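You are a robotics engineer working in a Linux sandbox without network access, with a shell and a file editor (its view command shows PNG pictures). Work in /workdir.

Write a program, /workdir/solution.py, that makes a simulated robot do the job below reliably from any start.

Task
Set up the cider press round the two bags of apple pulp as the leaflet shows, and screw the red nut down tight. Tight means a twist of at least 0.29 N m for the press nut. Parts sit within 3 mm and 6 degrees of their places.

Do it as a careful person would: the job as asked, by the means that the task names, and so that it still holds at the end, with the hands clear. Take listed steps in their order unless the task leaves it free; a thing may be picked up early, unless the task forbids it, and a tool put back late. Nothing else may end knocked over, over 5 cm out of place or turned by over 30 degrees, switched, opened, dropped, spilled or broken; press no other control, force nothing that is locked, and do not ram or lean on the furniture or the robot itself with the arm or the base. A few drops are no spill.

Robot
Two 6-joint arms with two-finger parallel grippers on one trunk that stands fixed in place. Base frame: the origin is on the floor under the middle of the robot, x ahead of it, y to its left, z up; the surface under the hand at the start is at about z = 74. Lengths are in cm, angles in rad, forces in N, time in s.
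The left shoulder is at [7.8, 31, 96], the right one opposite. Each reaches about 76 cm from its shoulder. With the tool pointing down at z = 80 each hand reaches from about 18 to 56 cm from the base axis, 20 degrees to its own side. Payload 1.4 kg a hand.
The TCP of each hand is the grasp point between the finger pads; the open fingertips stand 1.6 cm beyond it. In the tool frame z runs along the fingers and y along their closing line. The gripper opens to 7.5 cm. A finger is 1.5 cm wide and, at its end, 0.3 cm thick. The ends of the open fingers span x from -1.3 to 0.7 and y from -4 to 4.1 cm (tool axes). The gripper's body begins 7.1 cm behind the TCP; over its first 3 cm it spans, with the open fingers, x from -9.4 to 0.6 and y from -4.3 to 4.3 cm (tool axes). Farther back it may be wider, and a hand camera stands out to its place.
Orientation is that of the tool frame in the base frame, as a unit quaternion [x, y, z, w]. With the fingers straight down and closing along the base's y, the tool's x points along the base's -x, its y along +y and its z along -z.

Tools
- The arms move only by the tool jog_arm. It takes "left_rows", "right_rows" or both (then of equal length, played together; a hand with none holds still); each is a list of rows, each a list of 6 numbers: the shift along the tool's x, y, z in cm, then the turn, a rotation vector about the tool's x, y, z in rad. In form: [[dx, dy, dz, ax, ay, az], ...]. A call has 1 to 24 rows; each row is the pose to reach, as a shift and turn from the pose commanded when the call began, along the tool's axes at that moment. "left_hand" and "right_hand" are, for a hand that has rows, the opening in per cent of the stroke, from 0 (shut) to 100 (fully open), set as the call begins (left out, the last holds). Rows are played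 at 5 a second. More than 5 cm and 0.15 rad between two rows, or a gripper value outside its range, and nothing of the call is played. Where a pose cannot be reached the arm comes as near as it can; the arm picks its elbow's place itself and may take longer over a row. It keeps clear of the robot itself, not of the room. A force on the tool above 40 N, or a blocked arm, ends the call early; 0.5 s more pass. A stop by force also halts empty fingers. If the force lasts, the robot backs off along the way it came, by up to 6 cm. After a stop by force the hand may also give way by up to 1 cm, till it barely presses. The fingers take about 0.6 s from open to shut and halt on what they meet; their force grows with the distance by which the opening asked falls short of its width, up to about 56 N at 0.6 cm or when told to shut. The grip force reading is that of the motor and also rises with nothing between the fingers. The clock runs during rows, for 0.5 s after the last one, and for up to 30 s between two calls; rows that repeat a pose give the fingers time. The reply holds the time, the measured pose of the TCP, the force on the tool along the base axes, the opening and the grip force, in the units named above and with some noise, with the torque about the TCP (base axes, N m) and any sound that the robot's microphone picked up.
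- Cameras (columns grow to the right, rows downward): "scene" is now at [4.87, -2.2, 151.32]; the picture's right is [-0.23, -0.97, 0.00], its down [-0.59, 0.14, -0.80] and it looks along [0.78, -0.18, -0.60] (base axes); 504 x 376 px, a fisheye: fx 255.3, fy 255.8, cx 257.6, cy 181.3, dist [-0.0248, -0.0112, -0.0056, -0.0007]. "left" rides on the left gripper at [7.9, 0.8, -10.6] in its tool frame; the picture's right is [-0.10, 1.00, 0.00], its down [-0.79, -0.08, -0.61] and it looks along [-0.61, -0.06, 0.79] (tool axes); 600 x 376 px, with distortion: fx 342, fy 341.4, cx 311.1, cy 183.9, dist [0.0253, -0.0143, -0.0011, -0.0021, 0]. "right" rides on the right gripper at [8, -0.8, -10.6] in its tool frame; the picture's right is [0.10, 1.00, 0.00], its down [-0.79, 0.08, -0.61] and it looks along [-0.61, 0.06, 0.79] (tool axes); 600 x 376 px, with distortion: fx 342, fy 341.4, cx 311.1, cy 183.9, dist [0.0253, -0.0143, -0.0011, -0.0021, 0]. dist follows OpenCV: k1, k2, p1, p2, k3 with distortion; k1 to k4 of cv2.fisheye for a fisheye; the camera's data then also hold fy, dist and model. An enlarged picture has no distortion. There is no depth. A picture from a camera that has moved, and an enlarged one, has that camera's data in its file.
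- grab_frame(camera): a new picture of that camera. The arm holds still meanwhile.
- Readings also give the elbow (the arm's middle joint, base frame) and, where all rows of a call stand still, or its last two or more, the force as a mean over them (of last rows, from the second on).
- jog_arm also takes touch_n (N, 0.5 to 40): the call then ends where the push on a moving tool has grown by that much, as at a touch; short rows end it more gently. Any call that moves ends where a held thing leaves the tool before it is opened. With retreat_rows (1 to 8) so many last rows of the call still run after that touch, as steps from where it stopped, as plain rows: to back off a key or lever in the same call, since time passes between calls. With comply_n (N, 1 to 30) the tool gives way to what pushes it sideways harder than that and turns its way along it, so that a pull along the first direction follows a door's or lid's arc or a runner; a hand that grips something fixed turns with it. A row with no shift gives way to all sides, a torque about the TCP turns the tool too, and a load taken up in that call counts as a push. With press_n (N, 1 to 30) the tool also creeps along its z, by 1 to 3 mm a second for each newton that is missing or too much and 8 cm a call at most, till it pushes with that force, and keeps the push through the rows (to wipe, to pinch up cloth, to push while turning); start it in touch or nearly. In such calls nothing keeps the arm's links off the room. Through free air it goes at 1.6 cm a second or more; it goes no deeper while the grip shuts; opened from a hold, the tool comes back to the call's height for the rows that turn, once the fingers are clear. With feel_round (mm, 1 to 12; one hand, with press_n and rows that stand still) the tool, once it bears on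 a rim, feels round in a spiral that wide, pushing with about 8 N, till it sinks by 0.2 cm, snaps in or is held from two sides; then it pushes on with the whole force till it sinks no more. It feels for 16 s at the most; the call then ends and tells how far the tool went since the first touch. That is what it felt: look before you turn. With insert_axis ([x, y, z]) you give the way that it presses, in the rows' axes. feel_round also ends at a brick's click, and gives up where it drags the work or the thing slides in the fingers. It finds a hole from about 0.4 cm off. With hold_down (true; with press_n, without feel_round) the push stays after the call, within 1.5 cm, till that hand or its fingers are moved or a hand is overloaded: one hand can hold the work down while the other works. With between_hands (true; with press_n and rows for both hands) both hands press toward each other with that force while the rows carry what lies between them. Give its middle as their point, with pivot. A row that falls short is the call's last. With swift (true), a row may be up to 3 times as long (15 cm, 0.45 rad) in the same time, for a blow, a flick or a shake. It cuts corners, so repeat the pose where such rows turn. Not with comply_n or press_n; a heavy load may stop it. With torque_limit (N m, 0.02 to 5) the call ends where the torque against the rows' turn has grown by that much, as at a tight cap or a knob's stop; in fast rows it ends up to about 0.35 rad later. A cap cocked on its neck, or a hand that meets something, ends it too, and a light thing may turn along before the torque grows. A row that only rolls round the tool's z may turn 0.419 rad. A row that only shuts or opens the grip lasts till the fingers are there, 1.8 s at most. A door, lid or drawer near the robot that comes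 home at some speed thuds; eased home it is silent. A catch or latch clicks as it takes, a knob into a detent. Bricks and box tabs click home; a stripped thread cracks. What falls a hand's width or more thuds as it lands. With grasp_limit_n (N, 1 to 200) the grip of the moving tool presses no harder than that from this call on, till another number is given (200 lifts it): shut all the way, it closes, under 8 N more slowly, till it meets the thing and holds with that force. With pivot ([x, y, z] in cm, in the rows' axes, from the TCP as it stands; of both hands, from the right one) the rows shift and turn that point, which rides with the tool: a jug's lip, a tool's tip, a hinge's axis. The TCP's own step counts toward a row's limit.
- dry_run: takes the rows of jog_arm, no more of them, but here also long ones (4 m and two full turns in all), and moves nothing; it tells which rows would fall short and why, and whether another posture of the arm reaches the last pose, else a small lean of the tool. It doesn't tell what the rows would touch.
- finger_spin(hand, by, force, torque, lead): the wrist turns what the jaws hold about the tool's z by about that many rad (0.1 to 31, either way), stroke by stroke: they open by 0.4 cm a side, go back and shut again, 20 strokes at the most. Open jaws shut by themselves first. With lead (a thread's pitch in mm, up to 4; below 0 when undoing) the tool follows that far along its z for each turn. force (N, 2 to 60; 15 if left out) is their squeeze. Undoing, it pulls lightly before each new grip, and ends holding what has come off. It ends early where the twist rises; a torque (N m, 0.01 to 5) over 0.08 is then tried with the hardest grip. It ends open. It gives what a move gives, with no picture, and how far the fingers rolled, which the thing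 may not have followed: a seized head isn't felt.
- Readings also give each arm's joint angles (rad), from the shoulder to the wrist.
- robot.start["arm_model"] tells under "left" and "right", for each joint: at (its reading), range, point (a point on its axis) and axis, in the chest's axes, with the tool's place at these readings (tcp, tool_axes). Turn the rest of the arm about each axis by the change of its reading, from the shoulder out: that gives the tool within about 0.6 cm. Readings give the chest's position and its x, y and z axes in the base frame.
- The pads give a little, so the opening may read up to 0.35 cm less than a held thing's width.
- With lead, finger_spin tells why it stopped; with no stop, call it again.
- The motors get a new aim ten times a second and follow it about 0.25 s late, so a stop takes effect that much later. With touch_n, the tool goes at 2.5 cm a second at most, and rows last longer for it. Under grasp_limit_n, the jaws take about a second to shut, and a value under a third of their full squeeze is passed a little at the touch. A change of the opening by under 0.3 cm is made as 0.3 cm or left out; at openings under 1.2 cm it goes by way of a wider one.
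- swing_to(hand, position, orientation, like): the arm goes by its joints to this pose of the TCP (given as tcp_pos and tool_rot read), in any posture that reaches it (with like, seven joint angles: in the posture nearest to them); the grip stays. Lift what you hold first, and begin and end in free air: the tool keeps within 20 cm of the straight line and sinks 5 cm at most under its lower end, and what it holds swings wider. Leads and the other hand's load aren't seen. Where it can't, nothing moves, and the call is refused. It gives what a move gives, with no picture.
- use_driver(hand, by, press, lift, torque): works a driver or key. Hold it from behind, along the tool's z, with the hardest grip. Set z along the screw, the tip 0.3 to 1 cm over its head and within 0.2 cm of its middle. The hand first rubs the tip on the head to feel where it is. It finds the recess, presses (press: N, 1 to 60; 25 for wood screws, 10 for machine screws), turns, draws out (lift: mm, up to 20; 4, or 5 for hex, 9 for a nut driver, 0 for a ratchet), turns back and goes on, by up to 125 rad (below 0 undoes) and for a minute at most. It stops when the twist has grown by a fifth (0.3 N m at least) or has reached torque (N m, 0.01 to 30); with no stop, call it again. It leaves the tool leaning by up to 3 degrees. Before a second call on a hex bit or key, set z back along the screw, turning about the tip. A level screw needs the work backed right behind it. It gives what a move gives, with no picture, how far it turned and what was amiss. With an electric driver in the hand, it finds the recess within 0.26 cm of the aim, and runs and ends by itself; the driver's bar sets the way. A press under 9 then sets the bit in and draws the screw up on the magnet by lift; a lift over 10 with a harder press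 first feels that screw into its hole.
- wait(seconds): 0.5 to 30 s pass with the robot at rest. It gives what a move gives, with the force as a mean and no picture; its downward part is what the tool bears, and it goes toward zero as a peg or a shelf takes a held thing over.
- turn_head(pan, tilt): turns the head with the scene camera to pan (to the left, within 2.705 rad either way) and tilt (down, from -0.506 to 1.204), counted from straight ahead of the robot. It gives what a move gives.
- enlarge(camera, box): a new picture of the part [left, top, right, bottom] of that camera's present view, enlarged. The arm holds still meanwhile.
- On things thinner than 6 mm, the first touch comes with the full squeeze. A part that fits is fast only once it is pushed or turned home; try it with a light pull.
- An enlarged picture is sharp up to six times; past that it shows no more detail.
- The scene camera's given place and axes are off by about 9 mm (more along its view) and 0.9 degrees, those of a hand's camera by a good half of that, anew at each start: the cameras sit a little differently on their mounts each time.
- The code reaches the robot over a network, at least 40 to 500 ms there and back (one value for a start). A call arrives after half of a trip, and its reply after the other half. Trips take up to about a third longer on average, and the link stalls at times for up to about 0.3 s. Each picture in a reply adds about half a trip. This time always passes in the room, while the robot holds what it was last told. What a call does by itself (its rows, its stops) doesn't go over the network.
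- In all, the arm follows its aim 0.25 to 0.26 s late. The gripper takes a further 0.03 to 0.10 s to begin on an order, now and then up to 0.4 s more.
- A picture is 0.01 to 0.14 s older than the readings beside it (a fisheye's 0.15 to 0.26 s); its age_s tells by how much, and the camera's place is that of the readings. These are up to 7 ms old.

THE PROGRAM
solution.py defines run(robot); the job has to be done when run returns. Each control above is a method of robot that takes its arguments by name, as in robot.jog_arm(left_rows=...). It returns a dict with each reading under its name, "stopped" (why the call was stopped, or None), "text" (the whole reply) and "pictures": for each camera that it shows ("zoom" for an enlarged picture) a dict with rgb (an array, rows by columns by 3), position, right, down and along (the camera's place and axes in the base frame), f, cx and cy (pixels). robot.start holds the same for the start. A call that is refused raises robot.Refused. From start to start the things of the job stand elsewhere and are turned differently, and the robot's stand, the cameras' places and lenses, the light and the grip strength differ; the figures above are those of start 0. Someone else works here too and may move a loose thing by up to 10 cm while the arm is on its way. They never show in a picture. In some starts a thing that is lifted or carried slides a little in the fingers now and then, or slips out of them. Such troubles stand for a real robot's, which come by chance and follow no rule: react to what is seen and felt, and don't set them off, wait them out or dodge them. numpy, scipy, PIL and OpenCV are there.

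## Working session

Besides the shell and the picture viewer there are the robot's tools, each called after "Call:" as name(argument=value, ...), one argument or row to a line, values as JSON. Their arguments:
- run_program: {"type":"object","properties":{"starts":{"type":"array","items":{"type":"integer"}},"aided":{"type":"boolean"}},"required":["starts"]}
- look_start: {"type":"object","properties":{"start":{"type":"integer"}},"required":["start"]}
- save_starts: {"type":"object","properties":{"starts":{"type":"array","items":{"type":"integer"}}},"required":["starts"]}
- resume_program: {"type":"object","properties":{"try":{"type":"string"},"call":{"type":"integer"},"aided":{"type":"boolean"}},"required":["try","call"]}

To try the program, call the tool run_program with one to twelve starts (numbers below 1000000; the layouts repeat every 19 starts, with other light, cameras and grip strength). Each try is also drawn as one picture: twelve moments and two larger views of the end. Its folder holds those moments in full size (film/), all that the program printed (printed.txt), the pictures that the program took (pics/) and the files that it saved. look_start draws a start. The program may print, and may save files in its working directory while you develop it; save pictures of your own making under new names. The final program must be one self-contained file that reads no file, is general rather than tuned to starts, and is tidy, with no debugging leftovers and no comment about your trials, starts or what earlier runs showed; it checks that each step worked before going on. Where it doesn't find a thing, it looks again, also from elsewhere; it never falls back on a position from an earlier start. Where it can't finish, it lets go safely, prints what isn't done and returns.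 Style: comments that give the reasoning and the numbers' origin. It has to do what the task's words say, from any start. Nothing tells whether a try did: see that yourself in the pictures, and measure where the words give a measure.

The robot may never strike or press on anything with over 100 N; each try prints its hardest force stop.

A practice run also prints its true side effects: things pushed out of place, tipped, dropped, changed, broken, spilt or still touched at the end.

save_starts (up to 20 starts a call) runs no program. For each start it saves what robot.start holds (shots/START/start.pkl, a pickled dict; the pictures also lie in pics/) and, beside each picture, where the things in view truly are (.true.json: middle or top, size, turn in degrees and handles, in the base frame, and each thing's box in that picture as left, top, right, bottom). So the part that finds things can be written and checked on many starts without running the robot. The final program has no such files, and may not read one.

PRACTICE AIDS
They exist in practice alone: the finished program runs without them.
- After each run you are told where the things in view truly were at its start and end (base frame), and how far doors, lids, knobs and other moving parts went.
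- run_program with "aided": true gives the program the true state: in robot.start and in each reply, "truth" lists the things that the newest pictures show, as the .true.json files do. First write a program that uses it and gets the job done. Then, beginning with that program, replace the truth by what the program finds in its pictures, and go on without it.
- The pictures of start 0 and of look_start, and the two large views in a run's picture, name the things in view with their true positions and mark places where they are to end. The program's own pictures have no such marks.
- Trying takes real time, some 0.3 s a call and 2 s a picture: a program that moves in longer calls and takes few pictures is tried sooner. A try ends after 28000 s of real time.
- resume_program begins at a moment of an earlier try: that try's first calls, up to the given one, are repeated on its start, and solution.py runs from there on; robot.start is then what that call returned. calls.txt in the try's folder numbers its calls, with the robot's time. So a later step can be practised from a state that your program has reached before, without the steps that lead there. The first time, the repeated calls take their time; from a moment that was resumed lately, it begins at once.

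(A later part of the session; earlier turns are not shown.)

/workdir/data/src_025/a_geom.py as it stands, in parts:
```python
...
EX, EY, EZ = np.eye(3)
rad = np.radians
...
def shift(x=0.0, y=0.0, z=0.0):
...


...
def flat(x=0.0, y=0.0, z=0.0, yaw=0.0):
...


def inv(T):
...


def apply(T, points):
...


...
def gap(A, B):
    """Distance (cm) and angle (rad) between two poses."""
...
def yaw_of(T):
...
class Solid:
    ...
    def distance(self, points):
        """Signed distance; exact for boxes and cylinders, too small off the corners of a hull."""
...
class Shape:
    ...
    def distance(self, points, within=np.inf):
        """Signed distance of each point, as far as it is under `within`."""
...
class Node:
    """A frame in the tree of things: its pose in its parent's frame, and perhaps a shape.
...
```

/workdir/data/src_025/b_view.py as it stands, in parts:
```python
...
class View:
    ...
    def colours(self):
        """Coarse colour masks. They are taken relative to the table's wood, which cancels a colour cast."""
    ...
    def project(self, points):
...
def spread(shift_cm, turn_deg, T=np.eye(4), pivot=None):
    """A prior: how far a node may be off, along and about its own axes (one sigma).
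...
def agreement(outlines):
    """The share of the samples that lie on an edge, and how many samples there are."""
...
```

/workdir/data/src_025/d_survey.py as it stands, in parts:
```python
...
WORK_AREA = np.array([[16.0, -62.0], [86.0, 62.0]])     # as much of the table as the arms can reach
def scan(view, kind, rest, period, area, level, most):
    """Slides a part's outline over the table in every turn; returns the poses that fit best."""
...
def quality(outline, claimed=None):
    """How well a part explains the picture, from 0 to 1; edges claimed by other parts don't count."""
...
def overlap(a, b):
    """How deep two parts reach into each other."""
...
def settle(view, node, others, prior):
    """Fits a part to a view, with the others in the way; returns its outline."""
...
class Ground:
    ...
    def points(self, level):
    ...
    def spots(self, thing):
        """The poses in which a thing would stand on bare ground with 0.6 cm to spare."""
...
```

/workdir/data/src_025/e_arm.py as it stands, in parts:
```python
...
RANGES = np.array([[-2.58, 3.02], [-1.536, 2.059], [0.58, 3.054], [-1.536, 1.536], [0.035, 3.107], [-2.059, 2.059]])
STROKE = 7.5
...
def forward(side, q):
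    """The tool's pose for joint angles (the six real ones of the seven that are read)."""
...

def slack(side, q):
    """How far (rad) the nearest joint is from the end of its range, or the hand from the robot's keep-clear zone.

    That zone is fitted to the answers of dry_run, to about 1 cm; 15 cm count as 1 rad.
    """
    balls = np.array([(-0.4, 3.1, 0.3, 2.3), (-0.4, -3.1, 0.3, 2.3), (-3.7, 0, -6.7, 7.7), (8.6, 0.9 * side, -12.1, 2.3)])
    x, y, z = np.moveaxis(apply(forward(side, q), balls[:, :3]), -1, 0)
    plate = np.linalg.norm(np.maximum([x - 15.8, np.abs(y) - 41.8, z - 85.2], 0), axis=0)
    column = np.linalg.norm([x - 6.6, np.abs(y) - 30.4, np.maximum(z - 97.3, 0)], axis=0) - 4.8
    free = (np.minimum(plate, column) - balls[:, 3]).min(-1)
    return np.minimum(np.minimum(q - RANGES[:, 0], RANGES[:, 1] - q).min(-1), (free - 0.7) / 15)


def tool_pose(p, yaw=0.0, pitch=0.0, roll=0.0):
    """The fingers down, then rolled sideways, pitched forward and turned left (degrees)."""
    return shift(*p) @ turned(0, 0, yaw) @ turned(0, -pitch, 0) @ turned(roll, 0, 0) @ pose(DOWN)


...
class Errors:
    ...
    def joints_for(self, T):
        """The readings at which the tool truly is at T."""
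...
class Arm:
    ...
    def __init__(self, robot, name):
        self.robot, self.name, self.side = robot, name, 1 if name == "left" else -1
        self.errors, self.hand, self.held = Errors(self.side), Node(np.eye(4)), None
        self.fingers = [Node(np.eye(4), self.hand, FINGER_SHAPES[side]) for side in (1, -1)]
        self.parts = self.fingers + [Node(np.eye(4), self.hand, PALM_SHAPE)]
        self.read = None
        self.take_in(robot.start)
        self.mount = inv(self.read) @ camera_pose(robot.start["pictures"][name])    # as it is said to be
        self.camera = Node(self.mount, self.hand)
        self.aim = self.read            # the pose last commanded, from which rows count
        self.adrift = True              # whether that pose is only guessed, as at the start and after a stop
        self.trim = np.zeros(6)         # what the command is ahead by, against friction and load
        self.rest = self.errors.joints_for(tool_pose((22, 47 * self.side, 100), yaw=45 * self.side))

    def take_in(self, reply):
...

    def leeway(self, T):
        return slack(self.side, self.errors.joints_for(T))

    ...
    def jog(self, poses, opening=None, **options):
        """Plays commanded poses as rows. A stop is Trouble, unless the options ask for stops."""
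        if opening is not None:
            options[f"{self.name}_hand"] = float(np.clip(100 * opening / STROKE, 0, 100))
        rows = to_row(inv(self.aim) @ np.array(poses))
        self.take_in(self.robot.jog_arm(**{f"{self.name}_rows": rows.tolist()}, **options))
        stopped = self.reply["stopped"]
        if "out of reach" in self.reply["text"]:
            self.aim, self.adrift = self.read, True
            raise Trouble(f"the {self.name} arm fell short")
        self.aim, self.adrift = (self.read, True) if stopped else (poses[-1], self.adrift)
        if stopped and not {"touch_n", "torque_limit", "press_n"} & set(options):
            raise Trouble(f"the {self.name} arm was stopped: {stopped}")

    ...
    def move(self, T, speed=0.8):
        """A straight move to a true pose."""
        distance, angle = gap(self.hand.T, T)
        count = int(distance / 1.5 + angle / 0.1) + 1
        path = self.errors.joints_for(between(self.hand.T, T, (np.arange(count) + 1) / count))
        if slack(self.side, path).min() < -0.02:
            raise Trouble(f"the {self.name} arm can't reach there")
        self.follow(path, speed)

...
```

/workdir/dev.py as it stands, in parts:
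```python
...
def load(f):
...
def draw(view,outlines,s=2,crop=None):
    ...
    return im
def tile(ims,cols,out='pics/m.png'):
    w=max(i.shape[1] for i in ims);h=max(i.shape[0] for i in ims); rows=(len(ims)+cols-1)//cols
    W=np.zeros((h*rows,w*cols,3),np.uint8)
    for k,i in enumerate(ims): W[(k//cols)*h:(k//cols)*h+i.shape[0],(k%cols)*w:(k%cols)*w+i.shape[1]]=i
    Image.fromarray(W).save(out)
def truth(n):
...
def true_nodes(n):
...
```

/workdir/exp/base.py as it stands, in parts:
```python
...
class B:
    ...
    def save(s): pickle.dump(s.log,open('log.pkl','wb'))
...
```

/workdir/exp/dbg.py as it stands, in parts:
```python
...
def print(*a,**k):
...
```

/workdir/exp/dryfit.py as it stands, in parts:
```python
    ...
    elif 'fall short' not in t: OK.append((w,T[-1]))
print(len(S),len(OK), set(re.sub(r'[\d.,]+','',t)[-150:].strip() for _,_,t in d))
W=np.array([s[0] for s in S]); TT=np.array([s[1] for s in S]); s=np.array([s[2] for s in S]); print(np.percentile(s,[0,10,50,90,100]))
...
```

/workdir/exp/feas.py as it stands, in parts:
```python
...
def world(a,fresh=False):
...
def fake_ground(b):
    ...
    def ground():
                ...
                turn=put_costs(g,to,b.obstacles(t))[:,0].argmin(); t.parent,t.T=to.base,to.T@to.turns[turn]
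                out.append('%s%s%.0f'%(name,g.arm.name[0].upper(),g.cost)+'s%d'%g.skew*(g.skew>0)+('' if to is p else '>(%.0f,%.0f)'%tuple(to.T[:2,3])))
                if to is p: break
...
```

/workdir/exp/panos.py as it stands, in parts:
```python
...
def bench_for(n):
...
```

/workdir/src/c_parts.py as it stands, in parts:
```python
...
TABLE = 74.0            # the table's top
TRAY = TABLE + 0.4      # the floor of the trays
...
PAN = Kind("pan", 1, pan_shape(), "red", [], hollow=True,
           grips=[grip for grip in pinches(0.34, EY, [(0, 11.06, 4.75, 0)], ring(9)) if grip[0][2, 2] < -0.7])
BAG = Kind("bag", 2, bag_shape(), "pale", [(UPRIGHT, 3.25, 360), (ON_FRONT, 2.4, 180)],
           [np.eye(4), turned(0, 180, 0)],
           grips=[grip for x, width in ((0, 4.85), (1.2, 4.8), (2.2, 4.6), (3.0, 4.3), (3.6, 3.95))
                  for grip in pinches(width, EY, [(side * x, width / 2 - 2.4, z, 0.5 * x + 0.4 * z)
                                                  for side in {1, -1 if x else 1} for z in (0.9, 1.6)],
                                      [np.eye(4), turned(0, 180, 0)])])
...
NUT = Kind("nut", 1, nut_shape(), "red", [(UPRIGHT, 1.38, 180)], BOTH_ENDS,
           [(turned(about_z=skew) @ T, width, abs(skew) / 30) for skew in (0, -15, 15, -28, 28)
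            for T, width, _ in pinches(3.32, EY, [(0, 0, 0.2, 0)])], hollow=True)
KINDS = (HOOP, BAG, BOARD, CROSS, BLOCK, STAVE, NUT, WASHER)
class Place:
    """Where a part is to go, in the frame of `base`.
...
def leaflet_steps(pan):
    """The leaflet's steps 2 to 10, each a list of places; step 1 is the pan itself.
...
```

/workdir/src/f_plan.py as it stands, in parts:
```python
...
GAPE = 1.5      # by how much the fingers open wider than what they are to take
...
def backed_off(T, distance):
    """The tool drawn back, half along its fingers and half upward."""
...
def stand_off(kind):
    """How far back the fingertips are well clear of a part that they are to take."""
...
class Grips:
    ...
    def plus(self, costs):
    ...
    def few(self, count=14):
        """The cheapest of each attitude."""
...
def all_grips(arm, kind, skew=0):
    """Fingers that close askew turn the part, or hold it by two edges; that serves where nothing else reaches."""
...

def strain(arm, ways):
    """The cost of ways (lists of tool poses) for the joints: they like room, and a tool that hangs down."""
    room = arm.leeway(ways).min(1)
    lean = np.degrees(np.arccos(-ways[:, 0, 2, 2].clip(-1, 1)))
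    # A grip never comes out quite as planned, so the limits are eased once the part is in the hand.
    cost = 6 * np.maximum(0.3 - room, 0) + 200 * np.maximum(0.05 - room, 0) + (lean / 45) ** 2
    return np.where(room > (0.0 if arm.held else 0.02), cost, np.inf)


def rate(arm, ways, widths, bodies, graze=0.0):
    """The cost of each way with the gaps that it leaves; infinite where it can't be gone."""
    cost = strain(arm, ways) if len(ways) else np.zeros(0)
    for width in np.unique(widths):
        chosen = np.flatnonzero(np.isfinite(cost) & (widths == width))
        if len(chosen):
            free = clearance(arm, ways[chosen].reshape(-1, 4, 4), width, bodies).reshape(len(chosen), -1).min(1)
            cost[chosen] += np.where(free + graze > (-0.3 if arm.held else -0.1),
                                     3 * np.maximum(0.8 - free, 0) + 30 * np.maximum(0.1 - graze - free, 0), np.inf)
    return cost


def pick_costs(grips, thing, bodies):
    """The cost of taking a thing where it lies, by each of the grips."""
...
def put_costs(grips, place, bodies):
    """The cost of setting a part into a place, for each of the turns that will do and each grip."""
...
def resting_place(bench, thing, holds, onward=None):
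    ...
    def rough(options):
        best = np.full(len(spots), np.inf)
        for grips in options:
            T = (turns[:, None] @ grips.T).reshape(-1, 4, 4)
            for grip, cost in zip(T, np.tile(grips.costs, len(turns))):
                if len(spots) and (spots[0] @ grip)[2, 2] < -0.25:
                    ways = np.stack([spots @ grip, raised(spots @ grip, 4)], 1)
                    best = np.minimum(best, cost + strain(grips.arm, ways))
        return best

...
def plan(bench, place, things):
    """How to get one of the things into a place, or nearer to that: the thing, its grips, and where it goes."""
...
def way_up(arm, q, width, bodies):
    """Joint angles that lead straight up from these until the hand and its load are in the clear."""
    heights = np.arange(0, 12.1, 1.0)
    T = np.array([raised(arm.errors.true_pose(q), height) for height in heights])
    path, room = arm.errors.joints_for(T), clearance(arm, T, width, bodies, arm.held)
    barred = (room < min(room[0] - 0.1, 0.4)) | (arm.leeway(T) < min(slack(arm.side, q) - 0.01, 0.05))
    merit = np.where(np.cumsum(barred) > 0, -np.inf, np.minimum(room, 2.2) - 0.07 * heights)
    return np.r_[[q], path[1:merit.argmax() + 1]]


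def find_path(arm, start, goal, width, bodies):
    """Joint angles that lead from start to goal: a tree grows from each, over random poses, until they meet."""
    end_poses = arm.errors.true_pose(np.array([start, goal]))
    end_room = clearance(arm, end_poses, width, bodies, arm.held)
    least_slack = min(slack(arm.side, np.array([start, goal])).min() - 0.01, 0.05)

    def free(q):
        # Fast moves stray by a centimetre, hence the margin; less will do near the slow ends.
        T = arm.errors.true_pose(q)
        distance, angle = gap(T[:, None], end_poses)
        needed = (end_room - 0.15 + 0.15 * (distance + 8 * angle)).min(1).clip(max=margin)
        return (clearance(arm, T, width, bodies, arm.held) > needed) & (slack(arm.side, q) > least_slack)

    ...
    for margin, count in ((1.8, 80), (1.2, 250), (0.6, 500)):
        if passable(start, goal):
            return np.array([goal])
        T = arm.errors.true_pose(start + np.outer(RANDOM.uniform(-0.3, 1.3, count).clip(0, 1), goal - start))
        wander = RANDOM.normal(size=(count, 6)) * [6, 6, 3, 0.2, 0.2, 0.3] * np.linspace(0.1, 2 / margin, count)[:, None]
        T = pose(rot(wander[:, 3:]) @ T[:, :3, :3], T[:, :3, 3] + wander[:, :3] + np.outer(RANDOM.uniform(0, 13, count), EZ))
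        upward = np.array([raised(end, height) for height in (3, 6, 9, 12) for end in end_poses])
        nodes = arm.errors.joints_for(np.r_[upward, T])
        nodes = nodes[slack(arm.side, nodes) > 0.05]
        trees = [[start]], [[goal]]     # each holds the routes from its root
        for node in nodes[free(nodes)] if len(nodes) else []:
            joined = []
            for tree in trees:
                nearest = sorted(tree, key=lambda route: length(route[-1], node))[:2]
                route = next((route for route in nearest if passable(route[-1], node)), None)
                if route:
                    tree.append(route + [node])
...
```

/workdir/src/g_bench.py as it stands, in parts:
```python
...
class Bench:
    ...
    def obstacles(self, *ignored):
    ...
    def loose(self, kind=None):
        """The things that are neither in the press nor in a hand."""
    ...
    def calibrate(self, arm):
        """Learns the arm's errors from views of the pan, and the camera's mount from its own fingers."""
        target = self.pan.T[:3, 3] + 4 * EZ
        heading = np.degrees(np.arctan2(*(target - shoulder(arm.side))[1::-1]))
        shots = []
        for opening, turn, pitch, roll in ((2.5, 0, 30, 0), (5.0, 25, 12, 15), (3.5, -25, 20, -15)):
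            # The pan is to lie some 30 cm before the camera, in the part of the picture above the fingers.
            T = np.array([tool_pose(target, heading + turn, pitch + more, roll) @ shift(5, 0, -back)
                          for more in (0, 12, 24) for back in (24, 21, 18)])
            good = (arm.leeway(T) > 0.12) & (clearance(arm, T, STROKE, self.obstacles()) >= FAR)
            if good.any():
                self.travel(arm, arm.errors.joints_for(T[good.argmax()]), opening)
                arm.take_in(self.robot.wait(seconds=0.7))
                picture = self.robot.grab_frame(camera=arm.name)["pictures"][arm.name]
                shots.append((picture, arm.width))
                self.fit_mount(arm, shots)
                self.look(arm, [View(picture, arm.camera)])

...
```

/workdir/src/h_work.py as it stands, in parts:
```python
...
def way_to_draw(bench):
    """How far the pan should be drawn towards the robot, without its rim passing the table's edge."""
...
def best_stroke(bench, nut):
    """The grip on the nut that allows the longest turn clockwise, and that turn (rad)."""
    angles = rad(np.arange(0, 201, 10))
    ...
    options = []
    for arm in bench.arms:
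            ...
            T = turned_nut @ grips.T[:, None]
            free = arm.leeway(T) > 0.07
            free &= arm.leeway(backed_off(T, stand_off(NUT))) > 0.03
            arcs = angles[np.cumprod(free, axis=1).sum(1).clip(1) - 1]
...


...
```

```bash
cd /workdir && export OMP_NUM_THREADS=1 OPENBLAS_NUM_THREADS=1 && cat > exp/dryfit2.py <<'E'
s_=open('exp/dryfit.py').read(); exec(s_[:s_.index('print(len(S)')])
W=np.array([s[0] for s in S]); TT=np.array([s[1] for s in S]); s=np.array([s[2] for s in S])
def zone(P,g):
    x,y,z=np.moveaxis(P,-1,0)
    plate=np.linalg.norm(np.maximum([x-g[0],np.abs(y)-g[1],z-g[2]],0),axis=0)
    column=np.linalg.norm([x-g[3],np.abs(y)-g[4],np.maximum(z-97.3,0)],axis=0)-g[5]
    return np.minimum(plate,column)
def free(p,T,W,n):
    o=np.ones(len(T)); B=[]; F=p[6:6+4*n].reshape(-1,4); C=p[6+4*n:].reshape(-1,4)
    for sg in (1,-1): B+=[np.c_[f[0]*o,sg*(W/2+f[1]),f[2]*o,f[3]*o] for f in F]
    B+=[o[:,None]*c for c in C]; B=np.stack(B,1)
    return zone(apply(T,B[...,:3]),p[:6])-B[...,3]
rng=np.random.default_rng(0); best=[]
for n,F,C in ((3,[[-.2,0,.9,1.3],[-.5,.5,-5.5,3],[-7,.5,-6,3]],[[8.6,-.9,-12.1,2.3]]),
          (3,[[-.2,0,.9,1.3],[-.5,.5,-5.5,2],[-7,.5,-6,2]],[[8.6,-.9,-12.1,2.3],[-8,3,-7.5,2.5],[-8,-3,-7.5,2.5],[-1,3,-7.5,2.5],[-1,-3,-7.5,2.5]]),
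          (2,[[-.2,0,.9,1.3],[-2,.5,-3,3]],[[8.6,-.9,-12.1,2.3],[-4.4,0,-8,6.5]]),
          (1,[[-.2,0,.9,1.3]],[[8.6,-.9,-12.1,2.3],[-4.4,0,-8,6.5]])):
    p0=np.r_[15.8,41.8,85.2,6.6,30.4,4.8,np.ravel(F),np.ravel(C)]
    def res(p): return np.r_[free(p,TT,W,n).min(1)+s,(p-p0)*0.1]
    r=min((least_squares(res,p0+rng.normal(size=len(p0))*.5*(k>0),loss='soft_l1',f_scale=.2) for k in range(6)),key=lambda r:r.cost); e=res(r.x)[:len(s)]
    print(round(r.cost,2),r.x[:6].round(2),r.x[6:].reshape(-1,4).round(1).tolist()); print('  fit',np.percentile(e,[0,5,25,50,75,95,99,100]),np.bincount(free(r.x,TT,W,n).argmin(1)))
E
python3 exp/dryfit2.py
```

```text
5.29 [17.73 43.91 88.21  5.86 30.46  5.86] [[-1.0, -0.6, 0.6, 0.8], [-0.8, 0.7, -5.8, 0.9], [-8.9, 2.9, -6.9, 0.7], [10.2, -1.2, -12.0, 0.8]]
  fit [-1.83  -0.428 -0.138  0.014  0.143  0.343  0.787  1.519] [68 32 23 32 12  1 46]
5.14 [16.91 43.32 87.94  6.89 30.25  5.73] [[-0.2, -0.3, 0.6, 0.8], [-0.1, 1.3, -5.8, 0.9], [-6.4, 1.6, -6.2, 0.9], [9.2, -0.8, -11.8, 0.9], [-8.2, 4.7, -10.0, 0.8], [-7.9, -3.0, -7.7, 2.3], [-0.8, 3.2, -9.3, 0.7], [-1.9, -2.7, -7.9, 1.3]]
  fit [-1.733 -0.419 -0.12   0.003  0.099  0.363  0.8    1.021] [61 28 14 38 12  0 46 13  0  2]
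5.36 [17.81 43.97 88.29  5.85 30.43  5.82] [[-1.1, -0.6, 0.6, 0.7], [-0.9, 0.7, -5.8, 0.9], [10.3, -1.2, -12.1, 0.8], [-9.0, 4.9, -7.0, 0.7]]
  fit [-1.8   -0.444 -0.146  0.005  0.154  0.334  0.645  0.908] [68 33 33 13 46 21]
4.3 [18.54 43.98 90.6   7.97 28.45  3.98] [[2.2, 3.7, 0.8, 0.7], [9.2, 1.9, -11.9, 0.8], [-6.4, 2.7, -11.3, 0.8]]
  fit [-0.504 -0.384 -0.184  0.016  0.196  0.316  0.426  0.516] [104  44  46  20]
```

```bash
cd /workdir && export OMP_NUM_THREADS=1 OPENBLAS_NUM_THREADS=1 && sed -i 's/plate=np.linalg.norm(np.maximum(\[x-g\[0\],np.abs(y)-g\[1\],z-g\[2\]\],0),axis=0)/D=np.array([x-g[0],np.abs(y)-g[1],z-g[2]]); plate=np.linalg.norm(np.maximum(D,0),axis=0)+np.minimum(D.max(0),0)/' exp/dryfit2.py && python3 exp/dryfit2.py
```

```text
8.31 [13.81 42.   85.04  5.81 30.06  3.7 ] [[0.0, -0.0, 0.6, 3.5], [-0.5, 1.0, -5.6, 4.5], [-7.6, -0.1, -6.7, 5.7], [9.1, -0.9, -12.4, 4.0]]
  fit [-2.177 -0.819 -0.151 -0.002  0.157  0.643  1.257  3.167] [51 32 28 43 16  1 43]
7.23 [14.13 42.09 85.23  6.07 30.23  3.75] [[0.1, 0.0, 0.7, 3.1], [-0.4, 1.0, -5.6, 4.1], [-6.0, -0.0, -5.8, 5.1], [9.0, -0.9, -12.3, 3.7], [-7.5, 4.1, -8.0, 3.4], [-8.0, -3.0, -7.5, 2.5], [0.4, 3.1, -8.9, 3.1], [-0.7, -3.7, -7.4, 3.3]]
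  fit [-2.068 -0.728 -0.131  0.001  0.139  0.521  1.264  1.893] [51 30 15 44 13  1 44 14  0  1  1]
8.28 [13.92 42.03 85.09  5.82 30.04  3.81] [[0.0, 0.0, 0.6, 3.4], [-1.1, 0.6, -5.7, 5.0], [9.1, -0.9, -12.4, 3.8], [-7.0, 1.8, -7.8, 5.8]]
  fit [-2.184 -0.764 -0.17   0.006  0.155  0.636  1.337  2.011] [52 39 45 16 43 19]
13.25 [14.   41.88 85.13  6.24 29.94  3.55] [[-0.1, -0.0, 0.4, 3.5], [8.8, -0.8, -12.1, 4.0], [-3.7, -0.0, -8.0, 8.3]]
  fit [-2.141 -1.122 -0.244  0.003  0.251  1.295  1.591  1.792] [63 46 48 57]
```

```bash
cd /workdir && export OMP_NUM_THREADS=1 OPENBLAS_NUM_THREADS=1 && cat > exp/dryfit3.py <<'E'
s_=open('exp/dryfit2.py').read(); exec(s_[:s_.index('def free')])
def free(p,T,W):
    o=np.ones(len(T)); B=[]; F=p.reshape(-1,4)
    for sg in (1,-1): B+=[np.c_[f[0]*o,sg*(W/2+f[1]),f[2]*o,f[3]*o] for f in F[:3]]+[o[:,None]*F[3]*[1,sg,1,1]]
    B+=[o[:,None]*F[4]]; B=np.stack(B,1)
    return zone(apply(T,B[...,:3]),[14,42,85.1,6,30,3.7])-B[...,3]
p0=np.ravel([[0,0,.6,3.4],[-.5,1,-5.6,4.4],[-6.5,0,-6,5.3],[-7.5,3.5,-8,3.4],[9.1,-.9,-12.4,3.9]])
def res(p):
    e=free(p,TT,W).min(1)+s; return np.r_[e*np.where(e>0,1.5,1),(p-p0)*0.1]
r=least_squares(res,p0,loss='soft_l1',f_scale=.4); e=free(r.x,TT,W).min(1)+s
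print(r.x.reshape(-1,4).round(1).tolist(),np.percentile(e,[0,5,25,50,75,95,99,100]),np.bincount(free(r.x,TT,W).argmin(1)))
for i in np.argsort(-e)[:5]: print(e[i].round(2),W[i],TT[i][:3,3],TT[i][:3,2],TT[i][:3,0],free(r.x,TT,W)[i].argmin())
E
python3 exp/dryfit3.py
```

```text
[[-0.0, -0.1, 0.6, 3.4], [-0.5, 1.0, -5.5, 4.4], [-6.1, -0.2, -6.0, 5.5], [-9.7, 3.9, -9.3, 3.2], [9.1, -0.9, -12.2, 3.9]] [-2.211 -0.937 -0.222 -0.066  0.077  0.436  0.671  1.174] [50 32 16 11 44 13  3  0 45]
1.17 1.2 [ 23.    -17.287  85.259] [ 0.654 -0.014 -0.757] [-0.705 -0.374 -0.602] 8
1.13 5.0 [ 27.8   -29.077  78.493] [ 0.449 -0.644 -0.62 ] [ 0.306 -0.541  0.783] 3
0.68 1.2 [ 28.6   -11.862  76.426] [ 0.585 -0.142 -0.799] [ 0.347 -0.846  0.405] 3
0.63 1.2 [ 19.   -43.54  84.97] [ 0.124 -0.176 -0.977] [-0.491  0.844 -0.214] 8
0.6 1.2 [ 17.4   -26.146  82.36 ] [-0.037  0.016 -0.999] [-0.73   0.682  0.038] 4
```

```bash
cd /workdir && export OMP_NUM_THREADS=1 OPENBLAS_NUM_THREADS=1 && python3 - <<'E'
import sys; sys.path.insert(0,'exp'); from ed import *
cut('e','def slack(side, q):','def tool_pose','''def slack(side, q, width):
    """How far (rad) the nearest joint is from the end of its range, or the hand from the robot's keep-clear zone.

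    The zone and the balls that stay out of it are fitted to the answers of dry_run, to about 0.4 cm.
    15 cm count as 1 rad.
    """
    # x, y, z, radius, and the share of the opening by which the ball moves along y
    half = np.array([(0, -0.1, 0.6, 3.4, 0.5), (-0.5, 1.0, -5.5, 4.4, 0.5), (-6.1, -0.2, -6.0, 5.5, 0.5), (-9.7, 3.9, -9.3, 3.2, 0)])
    balls = np.vstack([half, half * [1, -1, 1, 1, -1], (9.1, 0.9 * side, -12.2, 3.9, 0)])
    x, y, z = np.moveaxis(apply(forward(side, q), balls[:, :3] + np.multiply.outer(width, np.outer(balls[:, 4], EY))), -1, 0)
    plate = np.linalg.norm(np.maximum([x - 14, np.abs(y) - 42, z - 85.1], 0), axis=0)
    column = np.linalg.norm([x - 6, np.abs(y) - 30, np.maximum(z - 97.3, 0)], axis=0) - 3.7
    free = (np.minimum(plate, column) - balls[:, 3]).min(-1)
    return np.minimum(np.minimum(q - RANGES[:, 0], RANGES[:, 1] - q).min(-1), (free - 0.4) / 15)


''')
sub('e','''    def leeway(self, T):
        return slack(self.side, self.errors.joints_for(T))''','''    def leeway(self, T, width):
        return slack(self.side, self.errors.joints_for(T), width) - self.caution''')
sub('e','''        self.trim = np.zeros(6)         # what the command is ahead by, against friction and load
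''','''        self.trim = np.zeros(6)         # what the command is ahead by, against friction and load
        self.caution = 0.0              # leeway that is kept in reserve, after the arm has fallen short
''')
sub('e','''            self.aim, self.adrift = self.read, True
            raise''','''            self.aim, self.adrift, self.caution = self.read, True, self.caution + 0.03
            raise''')
sub('e','if slack(self.side, path).min() < -0.02:','if slack(self.side, path, self.width).min() < -0.03:')
sub('f','def strain(arm, ways):','def strain(arm, ways, widths):')
sub('f','room = arm.leeway(ways).min(1)','room = arm.leeway(ways, np.reshape(widths, (-1, 1))).min(1)')
sub('f','cost = strain(arm, ways) if','cost = strain(arm, ways, widths) if')
sub('f','''            for grip, cost in zip(T, np.tile(grips.costs, len(turns))):''','''            for grip, width, cost in zip(T, *np.tile([grips.widths, grips.costs], len(turns))):''')
sub('f','strain(grips.arm, ways))','strain(grips.arm, ways, width + GAPE))')
sub('f','(arm.leeway(T) < min(slack(arm.side, q) - 0.01, 0.05))','(slack(arm.side, path, width) < min(slack(arm.side, q, width) - 0.01, 0.05))')
sub('f','slack(arm.side, np.array([start, goal])).min()','slack(arm.side, np.array([start, goal]), width).min()')
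sub('f','(slack(arm.side, q) > least_slack)','(slack(arm.side, q, width) > least_slack)')
sub('f','slack(arm.side, nodes) > 0.05','slack(arm.side, nodes, width) > 0.05')
sub('g','arm.leeway(T) > 0.12','arm.leeway(T, STROKE) > 0.12')
sub('h','free = arm.leeway(T) > 0.07','free = arm.leeway(T, STROKE) > 0.07')
sub('h','arm.leeway(backed_off(T, stand_off(NUT))) > 0.03','arm.leeway(backed_off(T, stand_off(NUT)), STROKE) > 0.03')
E
(python3 exp/feas.py 18 8 > /tmp/f1.txt 2>&1 &  python3 exp/feas.py 14 0 > /tmp/f2.txt 2>&1; wait); cat /tmp/f1.txt /tmp/f2.txt
```

```text
18 pan 40 40 -13 edge 17 20 95s baL1>(27,1) baR3 baL2>(29,1) baR3 R1 L1 L1 L1 L1 R1 R2 R3 R1 L3 hoR1 haR3 haR7 blR2>(27,-47) blR4 blR9s30>(27,0) blL4 drR2 waR1 nuR1
8 pan 39 39 -2 edge 18 19 77s baL2>(25,-8) baR4 baL4 R1 L1 L1 L1 L0 R2 L2 L2 L6 :NO[put [0.4 0.4] pick []] hoR1 haR4 haR1>(26,12) haL3 blR6 blR5 drR1 waR2 nuR1
14 pan 39 39 1 edge 18 20 126s baL4>(23,9) baR10 ba:NO[put [2.9 3.3] pick [(([67., -1.]), ([inf, inf]))]] L1 L1 L1 L1 L0 L0>(25,13) R1 L1 L1 L1 L2 hoR1 haR6 haL4>(59,30) haL3 blR5 blR6 drR1 waR2 nuR1
0 pan 52 45 -10 edge 32 20 95s ba:NO[put [inf 1.9] pick [(([46., 28.]), ([0.8, inf])), (([61., 30.]), ([ 1., inf]))]] baL3>(62,1) baR6 R3 L2 L1 L1 L2 L0>(34,9) R1 L1>(34,8) R1 L5 L5 L6 hoR1 haR4 haR8 blR4 blR5 drR1 waR4 nuR1
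```

```bash
cd /workdir && export OMP_NUM_THREADS=1 OPENBLAS_NUM_THREADS=1 && cat > exp/t0.py <<'E'
__name__='x'
exec(open('exp/feas.py').read())
n,b=world(sys.argv[1]); fake_ground(b); pan=b.pan
if way_to_draw(b)>1.5: pan.T=shift(-way_to_draw(b))@pan.T
g=b.ground(); v=b.view; im=v.rgb.copy()
for lev,c in ((TABLE,(0,255,0)),(TRAY,(0,0,255))):
    for uv in v.project(g.points(lev)[g.bare[lev]]): cv2.circle(im,np.int32(uv),1,c,-1)
t=b.loose(BAG)[0]; S=g.spots(t); print(len(S),b.area)
for uv in v.project(S[:,:3,3]*[1,1,0]+[0,0,TABLE]): cv2.circle(im,np.int32(uv),3,(255,0,255),-1)
Image.fromarray(cv2.resize(im,None,fx=.7,fy=.7,interpolation=cv2.INTER_AREA)).save('pics/m.png')
steps=leaflet_steps(pan)
for p in steps[0]:
    print(p.world[:3,3]); B=b.obstacles()
    onward=[g.plus(put_costs(g,p,B).min(0)) for g in (all_grips(a,BAG) for a in b.arms)]
    print([ (len(o.T),o.cost) for o in onward]); 
    for o in onward:
        for T,c in zip(o.few().T,o.few().costs): print(T[:3,3],T[:3,2],T[:3,0],round(c,1))
    break
E
python3 exp/t0.py 0
```

```text
1417 [[ 32.89  -53.121]
 [ 72.897  34.395]]
[48.396 -9.383 80.58 ]
[(0, np.float64(inf)), (108, np.float64(1.931111053290267))]
[ 2.894 -0.25   1.843] [-0.208  0.    -0.978] [-0.978  0.     0.208] 1.9
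[-2.894 -0.25  -1.843] [0.208 0.    0.978] [ 0.978  0.    -0.208] 1.9
[ 3.092 -0.25   1.844] [-0.407  0.    -0.914] [-0.914  0.     0.407] 2.1
[-3.092 -0.25  -1.844] [0.407 0.    0.914] [ 0.914  0.    -0.407] 2.1
[ 3.286 -0.25   1.804] [-0.588  0.    -0.809] [-0.809  0.     0.588] 2.5
[-3.286 -0.25  -1.804] [0.588 0.    0.809] [ 0.809  0.    -0.588] 2.5
[-3.3   -0.425 -2.5  ] [-0.  0.  1.] [1. 0. 0.] 2.8
[ 3.3   -0.425  2.5  ] [ 0.  0. -1.] [-1.  0.  0.] 2.8
[ 3.129 -0.1    1.09 ] [-0.866  0.    -0.5  ] [ 0.5    0.    -0.866] 3.2
[-3.129 -0.1   -1.09 ] [0.866 0.    0.5  ] [-0.5    0.     0.866] 3.2
[ 3.468 -0.25   2.425] [-0.743  0.    -0.669] [-0.669  0.     0.743] 3.3
[-3.468 -0.25  -2.425] [0.743 0.    0.669] [ 0.669  0.    -0.743] 3.3
[ 4.47  -0.425  1.279] [-0.743  0.    -0.669] [ 0.669  0.    -0.743] 3.6
[-4.47  -0.425 -1.279] [0.743 0.    0.669] [-0.669  0.     0.743] 3.6
```

View /workdir/pics/m.png

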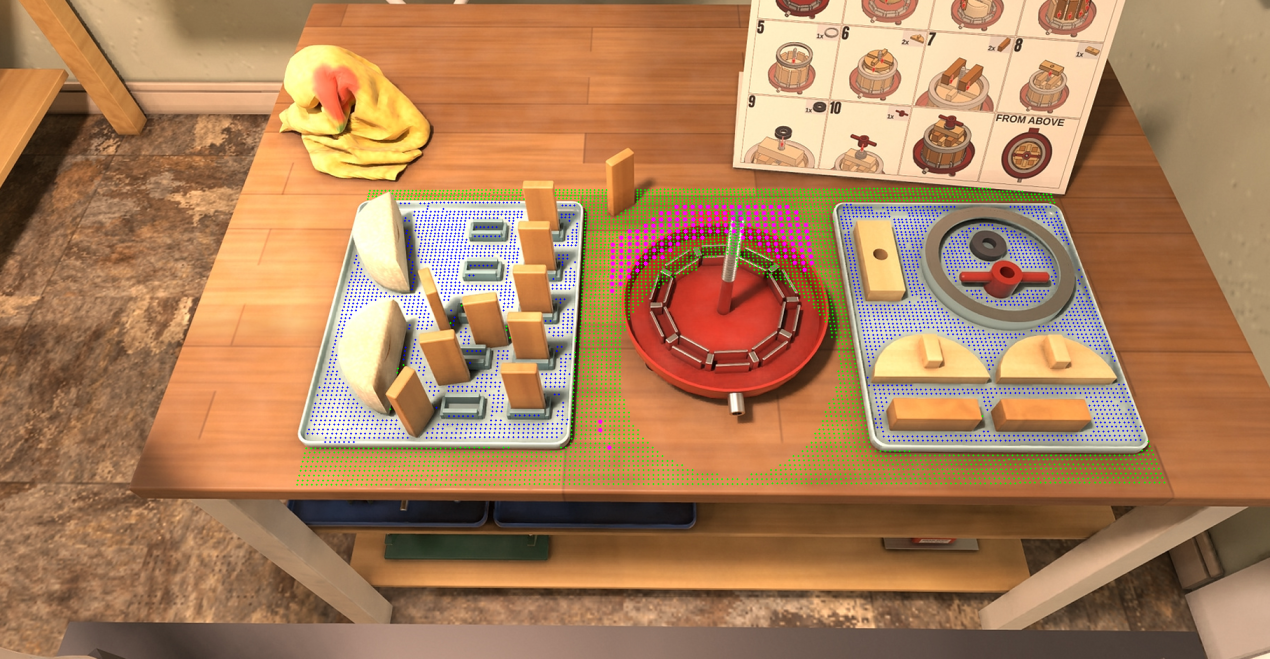

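```bash
cd /workdir && export OMP_NUM_THREADS=1 OPENBLAS_NUM_THREADS=1 && cat > exp/t0.py <<'E'
__name__='x'
exec(open('exp/feas.py').read())
n,b=world(sys.argv[1]); fake_ground(b); pan=b.pan
if way_to_draw(b)>1.5: pan.T=shift(-way_to_draw(b))@pan.T
g=b.ground(); t=b.loose(BAG)[0]; S=g.spots(t); B=b.obstacles(t)
p=leaflet_steps(pan)[0][0]
onward=all_grips(b.arms[1],BAG); onward=onward.plus(put_costs(onward,p,B).min(0))
hold=all_grips(b.arms[0],BAG); hold=hold.plus(pick_costs(hold,t,B)); print(len(hold.T),len(onward.T))
pts=apply(S,BAG.points[::4]); room=np.min([x.shape.distance(apply(inv(x.world),pts.reshape(-1,3)),6.0) for x in B],axis=0).reshape(pts.shape[:2]).min(1)
print((room>1).sum()); S=S[room>1]
for s in S[np.random.default_rng(0).permutation(len(S))[:60]]:
    pl=Place(BAG,s,((0,0,2.6),(0,0,.9)))
    c=[h.plus(put_costs(h,pl,B).min(0)).cost for h in (hold,hold.few())]
    d=[min(o.plus(pick_costs(o,Node(s@tu,kind=BAG),B)).cost for tu in BAG.alike) for o in (onward,onward.few())]
    if np.isfinite(c[0]+d[0]): print(s[:2,3],round(np.degrees(yaw_of(s))),np.round(c,1),np.round(d,1))
E
python3 exp/t0.py 0
```

```text
97 108
1343
```

```bash
cd /workdir && export OMP_NUM_THREADS=1 OPENBLAS_NUM_THREADS=1 && sed -i 's/if np.isfinite(c\[0\]+d\[0\])/if np.isfinite(min(c[0],d[0]))/' exp/t0.py && python3 exp/t0.py 0 | head -50
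```

```text
97 108
1343
[ 66.89  -18.121] -135 [inf inf] [4.8 4.8]
[ 64.89  -19.121] -120 [inf inf] [4.8 4.8]
[ 68.89  -15.121] -120 [inf inf] [6.2 6.2]
[ 65.89  -18.121] -150 [inf inf] [4.8 4.8]
[57.89   2.879] -15 [2.5 2.5] [inf inf]
[61.89  -0.121] -30 [4.7 5.7] [inf inf]
[ 67.89  -17.121] -150 [inf inf] [4.8 4.8]
[56.89   2.879] -30 [2.2 3.8] [inf inf]
[61.89   1.879] -15 [4.1 4.1] [inf inf]
```

```bash
cd /workdir && export OMP_NUM_THREADS=1 OPENBLAS_NUM_THREADS=1 && sed -i 's/^onward=all_grips(b.arms\[1\],BAG); onward=.*/onward=all_grips(b.arms[1],BAG); onward=onward.plus(np.where(onward.T[:,2,2]<-0.6,0,np.inf))/; s/if np.isfinite(min(c\[0\],d\[0\]))/if np.isfinite(c[0]+d[0])/' exp/t0.py && python3 exp/t0.py 0 | head -30; cat > /tmp/t1.py <<'E'
__name__='x'
exec(open('exp/feas.py').read())
for a in (0,1,3,10,13):
    n,b=world(a); fake_ground(b); pan=b.pan; out=[]
    for p in sorted(leaflet_steps(pan)[0],key=lambda p:-p.world[0,3]):
        for k in range(3):
            try: t,g,to=plan(b,p,b.loose(p.kind))
            except Trouble: out.append('NO'); break
            turn=put_costs(g,to,b.obstacles(t))[:,0].argmin(); t.parent,t.T=to.base,to.T@to.turns[turn]
            out.append('%s%.0f'%(g.arm.name[0].upper(),g.cost)+('' if to is p else '>(%.0f,%.0f)'%tuple(to.T[:2,3])))
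            if to is p: break
    print(a,pan.T[:2,3],np.degrees(yaw_of(pan.T)),out,flush=True)
E
python3 /tmp/t1.py
```

```text
97 648
1343
[57.89   2.879] -15 [2.5 2.5] [4.5 inf]
[61.89   1.879] -15 [4.1 4.1] [5.1 inf]
0 [51.911 -9.544] -87.2830159813701 ['L1>(36,-17)', 'R5', 'L1>(36,-3)', 'R4']
1 [49.207 -0.199] -88.55806598824356 ['L5', 'L1>(32,-8)', 'R5']
3 [56.186 -0.341] -94.2092250670901 ['L1>(37,4)', 'R14', 'L4>(35,1)', 'L5']
10 [51.256 -6.856] -90.38942005392228 ['L1>(30,-9)', 'R3', 'L2>(29,-6)', 'R4']
13 [ 50.728 -15.394] -94.05442195650345 ['L1>(38,-2)', 'R3', 'L3>(38,-4)', 'R4']
```

```bash
cd /workdir && python3 - <<'E'
import cv2,numpy as np
ims=[cv2.imread(f'data/pano/o{n}.jpg') for n in (33,27,23)]
print([i.shape for i in ims])
cv2.imwrite('pics/m.png',np.vstack([i[150:760,200:1700] for i in ims[:2]]))
E
```

```text
[(941, 1814, 3), (941, 1814, 3), (941, 1814, 3)]
```

View /workdir/pics/m.png

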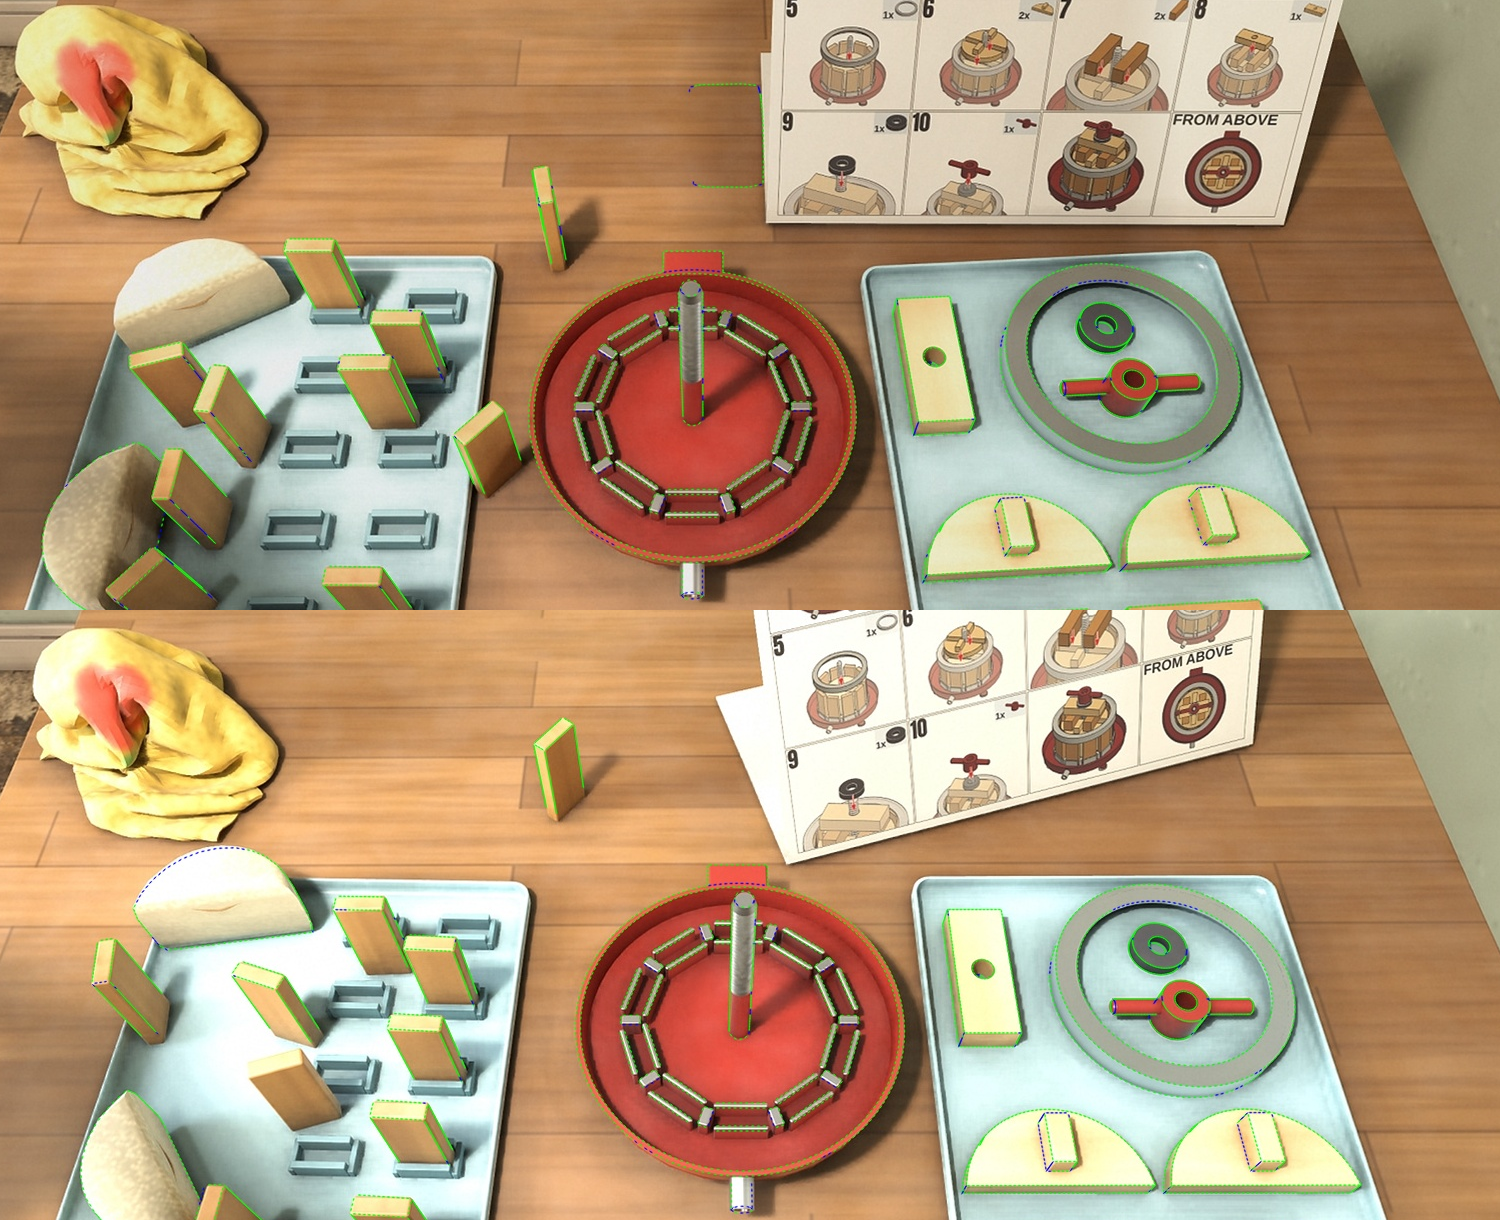

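```bash
cd /workdir && export OMP_NUM_THREADS=1 OPENBLAS_NUM_THREADS=1 && python3 - <<'E'
import glob
for f in sorted(glob.glob('src/*.py'))+['dev.py']: exec(open(f).read())
for n in range(19):
    T=truth(n)
    print(n,len(T),[(t['name'][:9],t['centre'],t['yaw'],t['tilt']) for t in T if t['tilt']>0.5 or ('stave' in t['name'] and abs(t['centre'][2]-78.7)>0.35) or ('bag' in t['name'] and abs(t['centre'][2]-77.5)>0.35)])
print([(t['centre'],t['yaw'],t['tilt']) for t in truth(8) if 'stave' in t['name']])
print([(t['centre'],t['yaw'],t['tilt'],t['size']) for t in truth(14) if 'bag' in t['name']])
E
```

```text
0 16 []
1 16 []
2 16 []
3 16 []
4 16 []
5 16 []
6 16 []
7 16 []
8 16 []
9 16 []
10 16 []
11 16 []
12 16 []
13 16 []
14 16 []
15 16 [('oak stave', [33.0, 35.5, 75.9], 160.0, 74)]
16 16 []
17 16 []
18 16 []
[([24.8, 30.4, 78.9], 176.0, 0), ([40.8, 31.0, 78.9], 72.0, 0), ([41.9, 41.4, 78.9], 8.0, 0), ([34.4, 28.5, 78.9], 107.0, 0), ([46.5, 25.2, 78.9], -88.0, 0), ([25.2, 20.4, 78.9], -91.0, 0), ([31.2, 20.2, 78.9], -91.0, 0), ([37.2, 20.1, 78.9], -91.0, 0), ([43.2, 19.9, 78.9], -91.0, 0), ([62.2, 13.1, 78.5], -37.0, 0)]
[([49.3, 38.1, 77.6], -61.0, 0, [11.4, 4.8, 6.5]), ([29.9, 39.6, 77.6], 4.0, 0, [11.4, 4.8, 6.5])]
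```

```bash
cd /workdir && export OMP_NUM_THREADS=1 OPENBLAS_NUM_THREADS=1 && cat > exp/t2.py <<'E'
__name__='x'
exec(open('exp/panos.py').read())
def setup(n):
    b=bench_for(n); eye,pan,th=pickle.load(open(f'data/pano/r{n}.pkl','rb')); b.eye.T=eye; b.pan.T=pan
    for k,T,q in th: x=Node(T,kind=KINDS[k]); x.quality=q; b.things.append(x)
    return b
def true_in(b,n):
    # truth, mapped by the best rigid fit on the found things
    N=[x for x in true_nodes(n) if x.kind is not PAN]; A=[];B=[]
    for x in N:
        d=[(np.linalg.norm((x.T-y.T)[:2,3]),k) for k,y in enumerate(b.things) if y.kind is x.kind]
        if d and min(d)[0]<3: A.append(x.T[:2,3]); B.append(b.things[min(d)[1]].T[:2,3])
    M,_=cv2.estimateAffinePartial2D(np.array(A),np.array(B),ransacReprojThreshold=.6)
    for x in N: x.T=flat(*(M@np.r_[x.T[:2,3],1]),x.T[2,3],yaw_of(x.T)+np.arctan2(M[1,0],M[0,0]))
    return N
if sys.argv[0].endswith('t2.py'):
  ims=[]
  for n in (33,27,23):
    b=setup(n); v=b.view
    for x in true_in(b,n):
        if min(np.linalg.norm((x.T-y.T)[:2,3]) for y in b.things if y.kind is x.kind)>1.2:
            B=[b.pan]+b.things; print(n,x.kind.name,x.T[:3,3],np.degrees(yaw_of(x.T)))
            P=scan(v,x.kind,*x.kind.rests[0],WORK_AREA,TRAY,200); print(' scan',[(k,T[:2,3],round(np.degrees(yaw_of(T)))) for k,T in enumerate(P) if gap(T,x.T)[0]<2])
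            o=settle(v,x,B,spread((.3,.3,0),(0,0,6),x.T)); print(' q',quality(o),agreement([o]),x.T[:3,3],np.degrees(yaw_of(x.T)),[round(overlap(x,y),2) for y in B if overlap(x,y)>0])
            u,w=np.int32(v.project(x.T[None,:3,3])[0]); s=np.s_[max(2*w-220,0):2*w+220,2*u-220:2*u+220]
            up=lambda m:cv2.resize(m.astype(np.uint8)*255,None,fx=2,fy=2,interpolation=0)[s]
            ims+=[draw(v,[o],2)[s],np.dstack([up(v.ridge),up(v.ridge),up(v.colours[x.kind.colour].reshape(v.ridge.shape))])]
  tile(ims,4)
E
python3 exp/t2.py
```

```text
33 bag [48.746 38.088 77.6  ] -60.7755706726953
 scan [(0, array([48.96, 38.16]), -58)]
 q 0.5413248508420051 (np.float64(0.6296296296296297), 81) [48.999 38.025 77.6  ] -62.992075662990146 []
27 stave [33.699 27.445 78.9  ] 106.90259003992325
 scan [(5, array([33.92, 27.6 ]), 116)]
 q 0.4592828697972239 (np.float64(0.970873786407767), 103) [33.758 27.456 78.9  ] 108.7462555188964 []
23 stave [35.035 33.223 78.9  ] -92.58847094915456
 scan [(14, array([35.2 , 33.04]), 136), (24, array([33.92, 32.08]), 78), (98, array([36.16, 32.4 ]), 39)]
 q 0.5415039466086129 (np.float64(0.9587628865979382), 97) [35.032 33.204 78.9  ] -93.12041791446178 []
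```

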